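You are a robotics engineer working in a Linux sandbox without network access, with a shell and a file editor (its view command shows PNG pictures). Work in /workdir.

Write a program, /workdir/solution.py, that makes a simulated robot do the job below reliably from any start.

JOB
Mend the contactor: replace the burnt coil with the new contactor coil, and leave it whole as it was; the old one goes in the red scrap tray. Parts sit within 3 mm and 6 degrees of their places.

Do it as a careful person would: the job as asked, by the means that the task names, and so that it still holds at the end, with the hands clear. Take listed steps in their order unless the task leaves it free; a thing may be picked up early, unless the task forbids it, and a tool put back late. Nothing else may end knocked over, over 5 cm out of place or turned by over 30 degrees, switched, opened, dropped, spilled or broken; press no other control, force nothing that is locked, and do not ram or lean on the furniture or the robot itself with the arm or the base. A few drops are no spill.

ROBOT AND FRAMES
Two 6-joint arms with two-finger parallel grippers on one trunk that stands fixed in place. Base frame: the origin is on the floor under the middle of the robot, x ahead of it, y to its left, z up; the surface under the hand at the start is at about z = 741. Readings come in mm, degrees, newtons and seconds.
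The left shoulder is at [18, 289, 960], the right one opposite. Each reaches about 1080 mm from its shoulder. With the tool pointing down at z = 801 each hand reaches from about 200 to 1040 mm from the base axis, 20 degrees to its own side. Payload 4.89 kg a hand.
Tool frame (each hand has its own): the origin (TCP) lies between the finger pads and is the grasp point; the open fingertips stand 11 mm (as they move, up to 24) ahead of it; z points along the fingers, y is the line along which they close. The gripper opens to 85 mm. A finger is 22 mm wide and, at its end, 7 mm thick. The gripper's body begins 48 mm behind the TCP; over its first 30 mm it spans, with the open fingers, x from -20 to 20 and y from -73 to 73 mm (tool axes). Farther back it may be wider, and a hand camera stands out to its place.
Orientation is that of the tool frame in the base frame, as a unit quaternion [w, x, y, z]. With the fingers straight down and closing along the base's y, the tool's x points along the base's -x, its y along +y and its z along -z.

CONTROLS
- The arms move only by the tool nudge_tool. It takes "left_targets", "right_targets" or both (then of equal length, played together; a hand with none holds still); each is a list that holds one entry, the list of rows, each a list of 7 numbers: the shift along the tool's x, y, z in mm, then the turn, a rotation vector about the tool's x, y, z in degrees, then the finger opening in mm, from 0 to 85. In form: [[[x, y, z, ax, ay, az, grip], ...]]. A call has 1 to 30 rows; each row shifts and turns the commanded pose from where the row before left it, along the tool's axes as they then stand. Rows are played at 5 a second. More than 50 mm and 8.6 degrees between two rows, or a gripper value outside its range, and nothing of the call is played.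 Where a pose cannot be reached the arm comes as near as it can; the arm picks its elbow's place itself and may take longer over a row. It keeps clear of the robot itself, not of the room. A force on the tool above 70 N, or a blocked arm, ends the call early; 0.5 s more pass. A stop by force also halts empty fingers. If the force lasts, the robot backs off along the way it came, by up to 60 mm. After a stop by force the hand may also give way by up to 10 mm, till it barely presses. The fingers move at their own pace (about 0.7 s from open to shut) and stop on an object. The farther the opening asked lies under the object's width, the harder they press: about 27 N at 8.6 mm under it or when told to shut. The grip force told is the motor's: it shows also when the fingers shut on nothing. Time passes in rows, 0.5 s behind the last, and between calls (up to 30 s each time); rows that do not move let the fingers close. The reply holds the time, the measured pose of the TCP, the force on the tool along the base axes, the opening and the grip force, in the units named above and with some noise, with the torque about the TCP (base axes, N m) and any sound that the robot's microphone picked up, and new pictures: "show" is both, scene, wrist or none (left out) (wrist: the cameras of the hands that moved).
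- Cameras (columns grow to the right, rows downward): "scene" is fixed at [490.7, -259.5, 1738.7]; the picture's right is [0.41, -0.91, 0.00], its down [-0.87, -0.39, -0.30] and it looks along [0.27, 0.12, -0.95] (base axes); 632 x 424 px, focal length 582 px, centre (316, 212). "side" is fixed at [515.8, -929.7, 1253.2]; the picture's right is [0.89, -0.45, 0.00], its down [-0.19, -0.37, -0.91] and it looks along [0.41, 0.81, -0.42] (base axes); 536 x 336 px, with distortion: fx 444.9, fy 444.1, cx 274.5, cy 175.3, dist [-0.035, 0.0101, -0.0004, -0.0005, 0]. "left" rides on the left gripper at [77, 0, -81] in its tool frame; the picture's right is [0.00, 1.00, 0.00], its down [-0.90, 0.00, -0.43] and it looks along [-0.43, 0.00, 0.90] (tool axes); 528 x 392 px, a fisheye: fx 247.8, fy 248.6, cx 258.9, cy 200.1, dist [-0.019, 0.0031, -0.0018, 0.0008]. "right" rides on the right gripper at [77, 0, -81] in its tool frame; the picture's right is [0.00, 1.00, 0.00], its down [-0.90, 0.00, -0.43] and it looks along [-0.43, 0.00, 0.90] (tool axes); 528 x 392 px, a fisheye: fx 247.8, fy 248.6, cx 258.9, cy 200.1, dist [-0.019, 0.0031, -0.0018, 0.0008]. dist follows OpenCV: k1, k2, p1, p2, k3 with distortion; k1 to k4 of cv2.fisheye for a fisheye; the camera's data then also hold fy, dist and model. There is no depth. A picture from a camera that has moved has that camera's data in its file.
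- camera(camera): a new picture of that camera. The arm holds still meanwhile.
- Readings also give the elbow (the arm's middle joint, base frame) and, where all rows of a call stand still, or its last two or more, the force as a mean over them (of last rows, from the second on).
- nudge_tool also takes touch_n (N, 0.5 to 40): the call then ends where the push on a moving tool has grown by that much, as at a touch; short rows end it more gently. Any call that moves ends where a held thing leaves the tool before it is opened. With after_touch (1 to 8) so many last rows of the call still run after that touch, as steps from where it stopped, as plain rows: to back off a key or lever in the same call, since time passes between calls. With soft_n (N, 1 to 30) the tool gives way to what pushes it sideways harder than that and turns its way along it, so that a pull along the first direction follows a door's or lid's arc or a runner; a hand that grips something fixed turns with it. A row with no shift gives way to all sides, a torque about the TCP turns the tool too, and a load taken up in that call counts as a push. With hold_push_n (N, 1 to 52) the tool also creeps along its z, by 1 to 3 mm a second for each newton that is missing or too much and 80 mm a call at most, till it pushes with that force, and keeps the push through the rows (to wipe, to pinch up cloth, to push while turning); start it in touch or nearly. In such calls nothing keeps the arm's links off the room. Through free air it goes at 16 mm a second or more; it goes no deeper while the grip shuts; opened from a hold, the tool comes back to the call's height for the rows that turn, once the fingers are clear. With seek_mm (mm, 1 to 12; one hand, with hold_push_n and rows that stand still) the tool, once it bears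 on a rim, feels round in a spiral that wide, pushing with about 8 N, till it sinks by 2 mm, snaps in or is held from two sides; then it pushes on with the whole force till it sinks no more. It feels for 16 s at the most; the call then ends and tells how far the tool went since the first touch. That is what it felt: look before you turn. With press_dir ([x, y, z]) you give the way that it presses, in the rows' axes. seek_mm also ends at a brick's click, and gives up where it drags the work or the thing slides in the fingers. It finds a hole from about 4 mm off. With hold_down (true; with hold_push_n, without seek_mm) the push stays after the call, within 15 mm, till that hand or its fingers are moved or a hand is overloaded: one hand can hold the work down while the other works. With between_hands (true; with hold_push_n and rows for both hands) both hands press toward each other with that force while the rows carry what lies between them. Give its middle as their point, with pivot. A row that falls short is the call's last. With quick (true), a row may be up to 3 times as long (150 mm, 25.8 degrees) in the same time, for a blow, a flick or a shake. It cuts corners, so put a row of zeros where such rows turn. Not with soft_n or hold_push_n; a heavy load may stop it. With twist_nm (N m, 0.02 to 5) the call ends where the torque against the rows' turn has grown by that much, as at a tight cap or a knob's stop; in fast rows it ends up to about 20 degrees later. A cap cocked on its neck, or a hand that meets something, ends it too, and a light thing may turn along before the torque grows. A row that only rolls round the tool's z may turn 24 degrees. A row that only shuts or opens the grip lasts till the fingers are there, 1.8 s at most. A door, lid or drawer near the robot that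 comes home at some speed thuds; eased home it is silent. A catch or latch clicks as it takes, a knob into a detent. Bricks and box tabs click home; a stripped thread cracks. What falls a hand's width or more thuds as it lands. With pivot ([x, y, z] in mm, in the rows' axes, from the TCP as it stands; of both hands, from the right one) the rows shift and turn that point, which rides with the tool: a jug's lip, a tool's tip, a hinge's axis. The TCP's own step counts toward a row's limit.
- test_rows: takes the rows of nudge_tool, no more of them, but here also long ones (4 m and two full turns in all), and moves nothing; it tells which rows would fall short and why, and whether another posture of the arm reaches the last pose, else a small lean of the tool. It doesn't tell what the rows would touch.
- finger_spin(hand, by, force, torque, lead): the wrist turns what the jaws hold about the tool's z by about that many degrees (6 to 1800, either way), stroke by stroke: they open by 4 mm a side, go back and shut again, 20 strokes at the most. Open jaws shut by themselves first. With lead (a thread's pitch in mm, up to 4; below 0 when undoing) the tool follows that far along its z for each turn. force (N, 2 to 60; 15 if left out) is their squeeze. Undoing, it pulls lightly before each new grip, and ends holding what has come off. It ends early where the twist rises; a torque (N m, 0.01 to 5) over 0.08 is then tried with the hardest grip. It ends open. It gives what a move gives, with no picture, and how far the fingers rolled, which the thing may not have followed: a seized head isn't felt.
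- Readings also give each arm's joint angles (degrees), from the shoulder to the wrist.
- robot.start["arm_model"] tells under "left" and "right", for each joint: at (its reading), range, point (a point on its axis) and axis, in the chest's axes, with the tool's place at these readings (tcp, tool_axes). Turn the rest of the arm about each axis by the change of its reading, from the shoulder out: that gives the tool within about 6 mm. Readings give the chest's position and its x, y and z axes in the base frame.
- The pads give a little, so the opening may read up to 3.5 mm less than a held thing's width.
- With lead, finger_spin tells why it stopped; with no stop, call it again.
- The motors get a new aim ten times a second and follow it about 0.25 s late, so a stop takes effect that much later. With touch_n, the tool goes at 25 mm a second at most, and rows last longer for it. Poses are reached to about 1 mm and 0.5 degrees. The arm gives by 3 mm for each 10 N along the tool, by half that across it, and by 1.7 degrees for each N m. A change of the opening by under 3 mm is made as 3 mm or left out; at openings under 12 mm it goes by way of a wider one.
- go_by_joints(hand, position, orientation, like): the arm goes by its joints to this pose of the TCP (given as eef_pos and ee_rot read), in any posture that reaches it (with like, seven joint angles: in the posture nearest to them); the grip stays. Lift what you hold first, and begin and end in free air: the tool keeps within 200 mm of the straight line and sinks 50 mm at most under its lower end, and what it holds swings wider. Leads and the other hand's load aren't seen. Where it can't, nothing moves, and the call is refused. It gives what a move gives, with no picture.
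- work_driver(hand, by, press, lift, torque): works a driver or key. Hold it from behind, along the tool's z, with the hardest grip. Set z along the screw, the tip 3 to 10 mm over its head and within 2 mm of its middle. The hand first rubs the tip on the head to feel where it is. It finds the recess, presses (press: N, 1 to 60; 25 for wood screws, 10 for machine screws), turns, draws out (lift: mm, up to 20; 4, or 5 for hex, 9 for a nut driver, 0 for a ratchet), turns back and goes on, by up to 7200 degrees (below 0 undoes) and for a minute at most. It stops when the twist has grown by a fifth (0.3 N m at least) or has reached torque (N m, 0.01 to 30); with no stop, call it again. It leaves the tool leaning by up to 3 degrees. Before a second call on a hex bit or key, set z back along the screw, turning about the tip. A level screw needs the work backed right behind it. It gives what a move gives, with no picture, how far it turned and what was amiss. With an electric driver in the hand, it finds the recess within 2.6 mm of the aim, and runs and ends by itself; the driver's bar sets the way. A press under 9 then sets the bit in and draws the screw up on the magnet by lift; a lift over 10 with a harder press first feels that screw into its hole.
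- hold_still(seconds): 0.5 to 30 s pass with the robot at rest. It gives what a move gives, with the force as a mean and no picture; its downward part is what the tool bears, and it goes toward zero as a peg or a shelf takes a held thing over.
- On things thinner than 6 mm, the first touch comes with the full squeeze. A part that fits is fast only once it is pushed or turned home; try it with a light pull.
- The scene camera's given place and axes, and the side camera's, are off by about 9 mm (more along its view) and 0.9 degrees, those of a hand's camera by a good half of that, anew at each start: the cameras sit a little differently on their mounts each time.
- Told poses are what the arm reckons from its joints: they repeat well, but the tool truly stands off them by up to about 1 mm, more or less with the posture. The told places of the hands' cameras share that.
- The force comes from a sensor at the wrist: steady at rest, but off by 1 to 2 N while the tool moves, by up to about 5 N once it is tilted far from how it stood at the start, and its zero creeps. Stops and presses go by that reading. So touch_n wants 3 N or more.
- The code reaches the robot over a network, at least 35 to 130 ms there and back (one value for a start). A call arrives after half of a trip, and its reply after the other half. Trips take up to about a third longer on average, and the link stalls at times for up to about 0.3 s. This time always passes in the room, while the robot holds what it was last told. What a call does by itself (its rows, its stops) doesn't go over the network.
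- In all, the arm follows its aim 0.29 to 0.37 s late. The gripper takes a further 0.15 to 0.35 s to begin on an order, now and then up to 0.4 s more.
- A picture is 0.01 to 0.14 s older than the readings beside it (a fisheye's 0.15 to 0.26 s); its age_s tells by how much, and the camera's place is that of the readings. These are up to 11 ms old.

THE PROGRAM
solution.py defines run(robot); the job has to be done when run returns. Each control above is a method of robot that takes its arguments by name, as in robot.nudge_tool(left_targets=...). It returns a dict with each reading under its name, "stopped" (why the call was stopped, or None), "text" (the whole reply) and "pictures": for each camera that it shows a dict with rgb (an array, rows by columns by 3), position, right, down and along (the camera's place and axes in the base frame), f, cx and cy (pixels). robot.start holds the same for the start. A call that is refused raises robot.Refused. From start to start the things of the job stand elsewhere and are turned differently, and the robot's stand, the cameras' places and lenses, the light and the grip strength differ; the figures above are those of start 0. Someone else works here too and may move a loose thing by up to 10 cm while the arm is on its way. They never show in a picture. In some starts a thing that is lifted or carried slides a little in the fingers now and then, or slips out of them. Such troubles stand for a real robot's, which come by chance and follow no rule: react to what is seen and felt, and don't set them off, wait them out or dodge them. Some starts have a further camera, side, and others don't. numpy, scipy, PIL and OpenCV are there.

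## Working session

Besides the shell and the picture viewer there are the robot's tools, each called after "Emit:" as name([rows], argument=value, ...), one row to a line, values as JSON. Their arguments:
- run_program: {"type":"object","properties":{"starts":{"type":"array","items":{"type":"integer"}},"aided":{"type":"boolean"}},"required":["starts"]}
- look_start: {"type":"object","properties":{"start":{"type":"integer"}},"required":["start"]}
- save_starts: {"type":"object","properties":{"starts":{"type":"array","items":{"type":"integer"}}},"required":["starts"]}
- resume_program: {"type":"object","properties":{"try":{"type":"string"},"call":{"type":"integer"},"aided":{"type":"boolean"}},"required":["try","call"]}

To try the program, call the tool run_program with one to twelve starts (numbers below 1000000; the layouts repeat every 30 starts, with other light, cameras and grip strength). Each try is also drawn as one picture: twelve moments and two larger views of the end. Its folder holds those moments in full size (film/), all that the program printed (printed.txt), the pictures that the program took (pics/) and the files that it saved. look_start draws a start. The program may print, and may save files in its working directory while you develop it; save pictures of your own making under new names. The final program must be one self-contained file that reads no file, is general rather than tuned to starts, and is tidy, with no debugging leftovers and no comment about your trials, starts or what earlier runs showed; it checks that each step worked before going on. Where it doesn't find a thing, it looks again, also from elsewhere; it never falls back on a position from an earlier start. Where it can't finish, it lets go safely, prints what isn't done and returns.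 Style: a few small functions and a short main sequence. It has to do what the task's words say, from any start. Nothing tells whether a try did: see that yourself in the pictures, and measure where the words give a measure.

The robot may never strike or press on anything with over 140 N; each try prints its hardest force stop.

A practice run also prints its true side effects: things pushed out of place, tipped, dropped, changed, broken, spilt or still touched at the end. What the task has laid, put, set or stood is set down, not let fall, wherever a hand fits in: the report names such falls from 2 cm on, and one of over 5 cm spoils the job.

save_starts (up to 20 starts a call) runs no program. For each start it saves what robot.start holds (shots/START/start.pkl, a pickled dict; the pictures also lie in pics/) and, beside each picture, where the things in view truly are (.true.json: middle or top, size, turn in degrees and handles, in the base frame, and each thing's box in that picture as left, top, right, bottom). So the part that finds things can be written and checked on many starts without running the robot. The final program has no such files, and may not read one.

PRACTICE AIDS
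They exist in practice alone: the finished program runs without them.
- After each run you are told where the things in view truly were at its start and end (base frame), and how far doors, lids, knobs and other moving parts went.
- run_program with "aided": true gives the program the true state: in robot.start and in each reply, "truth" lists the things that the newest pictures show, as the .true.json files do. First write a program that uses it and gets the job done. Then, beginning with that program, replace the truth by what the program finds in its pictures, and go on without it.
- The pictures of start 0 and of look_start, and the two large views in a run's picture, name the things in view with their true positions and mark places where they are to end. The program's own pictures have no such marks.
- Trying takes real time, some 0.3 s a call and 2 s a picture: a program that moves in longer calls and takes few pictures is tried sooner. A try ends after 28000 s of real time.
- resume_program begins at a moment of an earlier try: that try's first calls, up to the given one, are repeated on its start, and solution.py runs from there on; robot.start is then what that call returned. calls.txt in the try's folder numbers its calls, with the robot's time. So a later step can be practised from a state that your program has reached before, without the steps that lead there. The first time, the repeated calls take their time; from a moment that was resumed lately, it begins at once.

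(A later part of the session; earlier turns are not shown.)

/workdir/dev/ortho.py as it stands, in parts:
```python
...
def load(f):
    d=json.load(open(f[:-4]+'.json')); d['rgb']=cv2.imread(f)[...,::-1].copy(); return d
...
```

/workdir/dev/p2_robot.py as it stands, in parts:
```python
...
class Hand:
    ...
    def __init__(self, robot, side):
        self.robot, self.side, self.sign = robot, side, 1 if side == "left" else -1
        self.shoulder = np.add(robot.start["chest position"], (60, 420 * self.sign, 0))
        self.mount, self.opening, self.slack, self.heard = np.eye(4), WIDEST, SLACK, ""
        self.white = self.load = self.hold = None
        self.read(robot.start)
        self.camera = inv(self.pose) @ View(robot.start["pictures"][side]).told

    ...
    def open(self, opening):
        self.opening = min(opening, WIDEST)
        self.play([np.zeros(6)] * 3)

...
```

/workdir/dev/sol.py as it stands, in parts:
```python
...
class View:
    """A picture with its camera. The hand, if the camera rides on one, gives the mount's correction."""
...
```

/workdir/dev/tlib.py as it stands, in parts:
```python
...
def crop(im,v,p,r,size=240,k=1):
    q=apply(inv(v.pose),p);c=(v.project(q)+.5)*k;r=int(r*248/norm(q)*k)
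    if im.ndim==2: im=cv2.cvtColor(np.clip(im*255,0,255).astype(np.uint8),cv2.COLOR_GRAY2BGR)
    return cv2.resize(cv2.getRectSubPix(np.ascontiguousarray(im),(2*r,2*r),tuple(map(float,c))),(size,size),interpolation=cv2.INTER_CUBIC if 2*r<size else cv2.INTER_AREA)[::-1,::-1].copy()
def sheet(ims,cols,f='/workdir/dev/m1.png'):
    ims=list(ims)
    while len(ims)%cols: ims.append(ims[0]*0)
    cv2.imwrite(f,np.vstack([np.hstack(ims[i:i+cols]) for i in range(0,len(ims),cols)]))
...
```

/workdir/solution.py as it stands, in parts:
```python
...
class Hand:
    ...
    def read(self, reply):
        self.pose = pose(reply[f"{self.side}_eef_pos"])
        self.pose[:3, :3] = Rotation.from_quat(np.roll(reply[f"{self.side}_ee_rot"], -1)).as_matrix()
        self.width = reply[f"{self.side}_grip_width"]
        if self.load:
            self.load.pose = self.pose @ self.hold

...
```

```bash
cd /workdir && cat > dev/t26.py <<'E'
from tlib import *
C={205:(578,-388,798),207:(819,-191,798),208:(612,-434,804),209:(722,-375,808),236:(799,-227,812),223:(700,-427,802),229:(790,-244,805),216:(900,149,796),222:(915,160,807),1001:(701,-430,800),1027:(782,-288,811),5011:(740,-329,797)}
ims=[]
for s,c in C.items():
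    c=np.array(c,float);spring=top=None
    for p in sorted(glob.glob(f'runs/029_start{s}/pics/*.png'))[4:]:
        j=json.load(open(p[:-3]+'json'));o,a=np.array(j['position']),np.array(j['along']);d=(c-o)@a
        if norm(c-o-d*a)<16:
            if 175<d<207 and a[2]<-0.68: spring=p
            else: top=p
    for p in (spring,top):
        j=json.load(open(p[:-3]+'json'));im=cv2.imread(p);v=View(dict(j,rgb=im[...,::-1]));x=crop(im,v,c-(0,0,12),62 if p==spring else 80,165)
        cv2.putText(x,str(s),(3,14),0,.5,(0,255,255),1);ims.append(x)
sheet(ims,8)
E
python3 dev/t26.py
```

```text
(no output)
```

View /workdir/dev/m1.png

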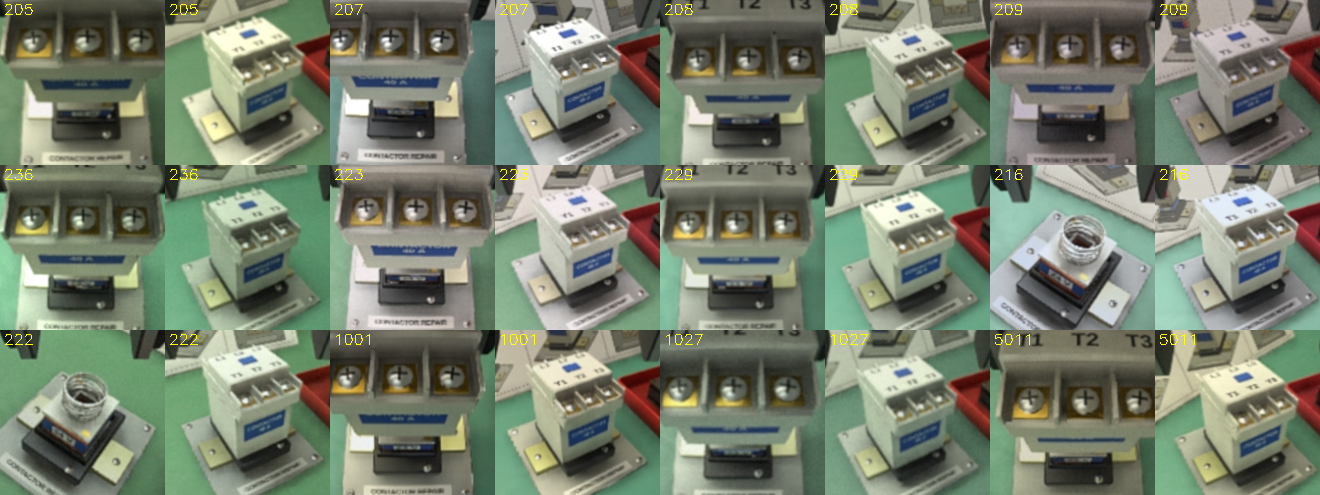

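View /workdir/runs/029_start1027/film.png

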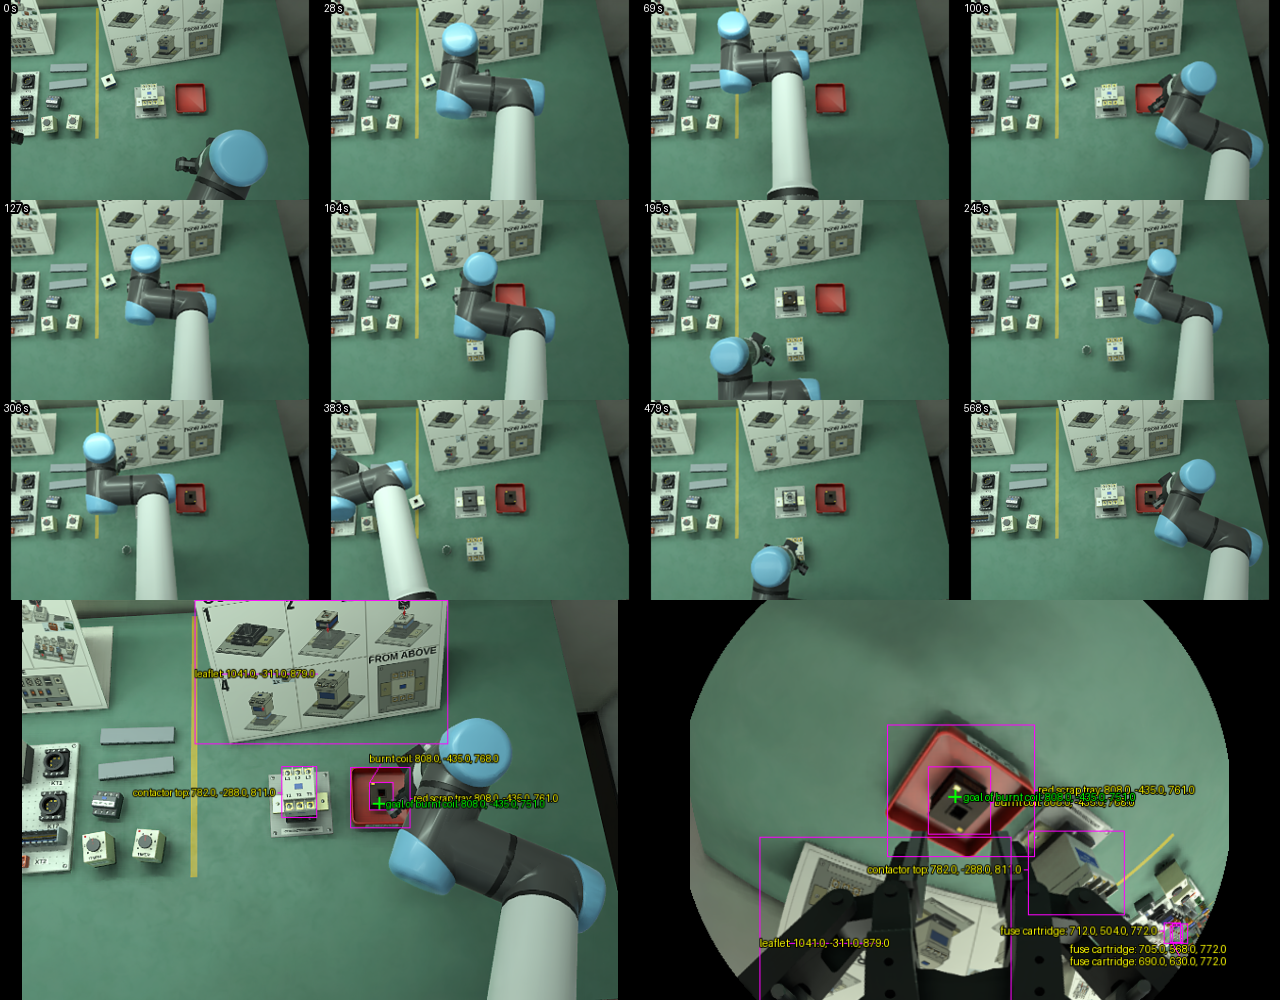

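```bash
cd /workdir && cat > dev/t26.py <<'E'
from tlib import *
C={205:(578,-388,798,0),207:(819,-191,798,14),208:(612,-434,804,-3),209:(722,-375,808,3),236:(799,-227,812,14),223:(700,-427,802,-2),229:(790,-244,805,14),216:(900,149,796,33),222:(915,160,807,33),1001:(701,-430,800,-2),1027:(782,-288,811,10),5011:(740,-329,797,11)}
ims=[]
def tile(p,c,r,t):
    j=json.load(open(p[:-3]+'json'));im=cv2.imread(p);v=View(dict(j,rgb=im[...,::-1]));x=crop(im,v,c,r,200)
    cv2.putText(x,t,(3,14),0,.5,(0,255,255),1);ims.append(x)
for s,c in C.items():
    y=c[3];c=np.array(c[:3],float)
    for p in sorted(glob.glob(f'runs/029_start{s}/pics/*.png'))[4:]:
        j=json.load(open(p[:-3]+'json'));o,a=np.array(j['position']),np.array(j['along']);d=(c-o)@a
        if norm(c-o-d*a)<16 and 175<d<207 and a[2]<-0.68 and abs(np.degrees(np.arctan2(a[1],a[0]))-y)>15: spring=p
    tile(spring,c-(0,0,12),55,str(s))
calls=[l.split() for l in open('runs/029_start1027/calls.txt')];cams=[c for c in calls if c[-1]=='camera']
pics=[p for p in sorted(glob.glob('runs/029_start1027/pics/*.png')) if '/000' not in p]
print(' '.join(c[0]+c[-1][0] for c in calls if 335<float(c[1])<385))
for k,(c,p) in enumerate(zip(cams,pics)):
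    if 335<float(c[1])<385 and int(cams[k+1][0])-int(c[0])>5:
        print(c,cams[k+1]);tile(p,np.array([810,-110,764.]),130,'hover '+c[0]);tile(pics[k+1],np.array([810,-110,764.]),130,'after')
sheet(ims,7)
E
python3 dev/t26.py
```

```text
209n 210n 211c 212t 213n 214c 215t 216n 217c 218t 219n 220c 221t 222n 223c 224t 225n 226c 227t
```

View /workdir/dev/m1.png

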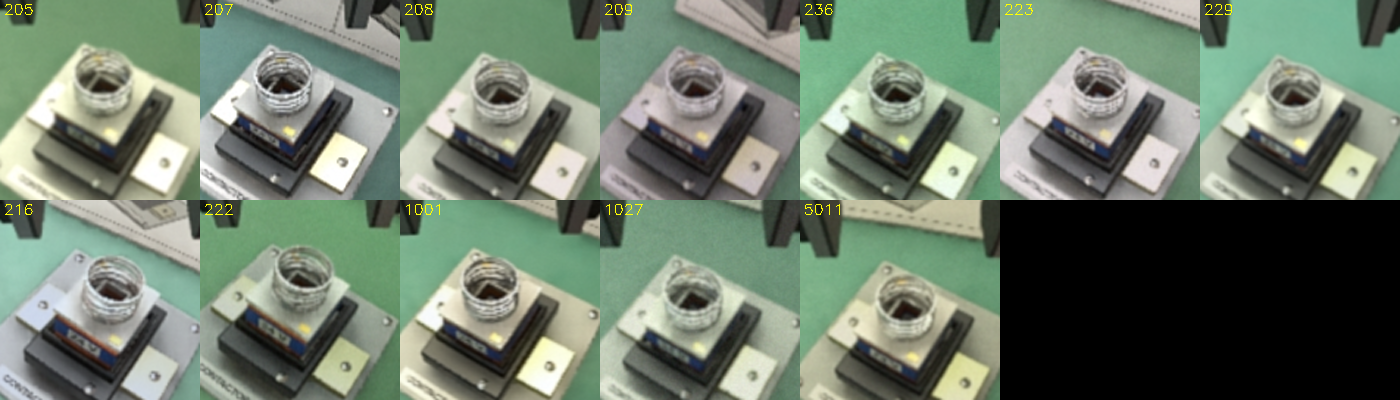

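```bash
cd /workdir && python3 - <<'E'
import re
s=open('dev/t26.py').read().replace("335<float(c[1])<385","305<float(c[1])<340").replace("    tile(spring,c-(0,0,12),55,str(s))\n","").replace("sheet(ims,7)","sheet(ims,2)").replace("c,r,200)","c,r,330)")
open('dev/t27.py','w').write(s)
E
python3 dev/t27.py; md5sum solution.py runs/029_start205/solution.py
```

```text
190n 191c 192t 193n 194c 195t 196n 197n 198c 199t 200n 201n 202c 203n 204n 205n 206n 207n 208t 209n
['202', '322.5', 's', 'camera'] ['211', '340.9', 's', 'camera']
51222bf9ba025536544ba798dacd79f4  solution.py
51222bf9ba025536544ba798dacd79f4  runs/029_start205/solution.py
```

View /workdir/dev/m1.png

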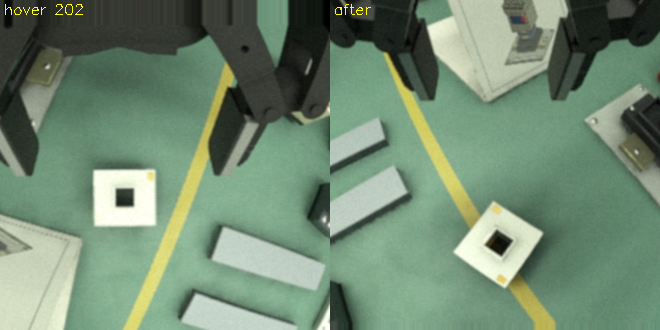

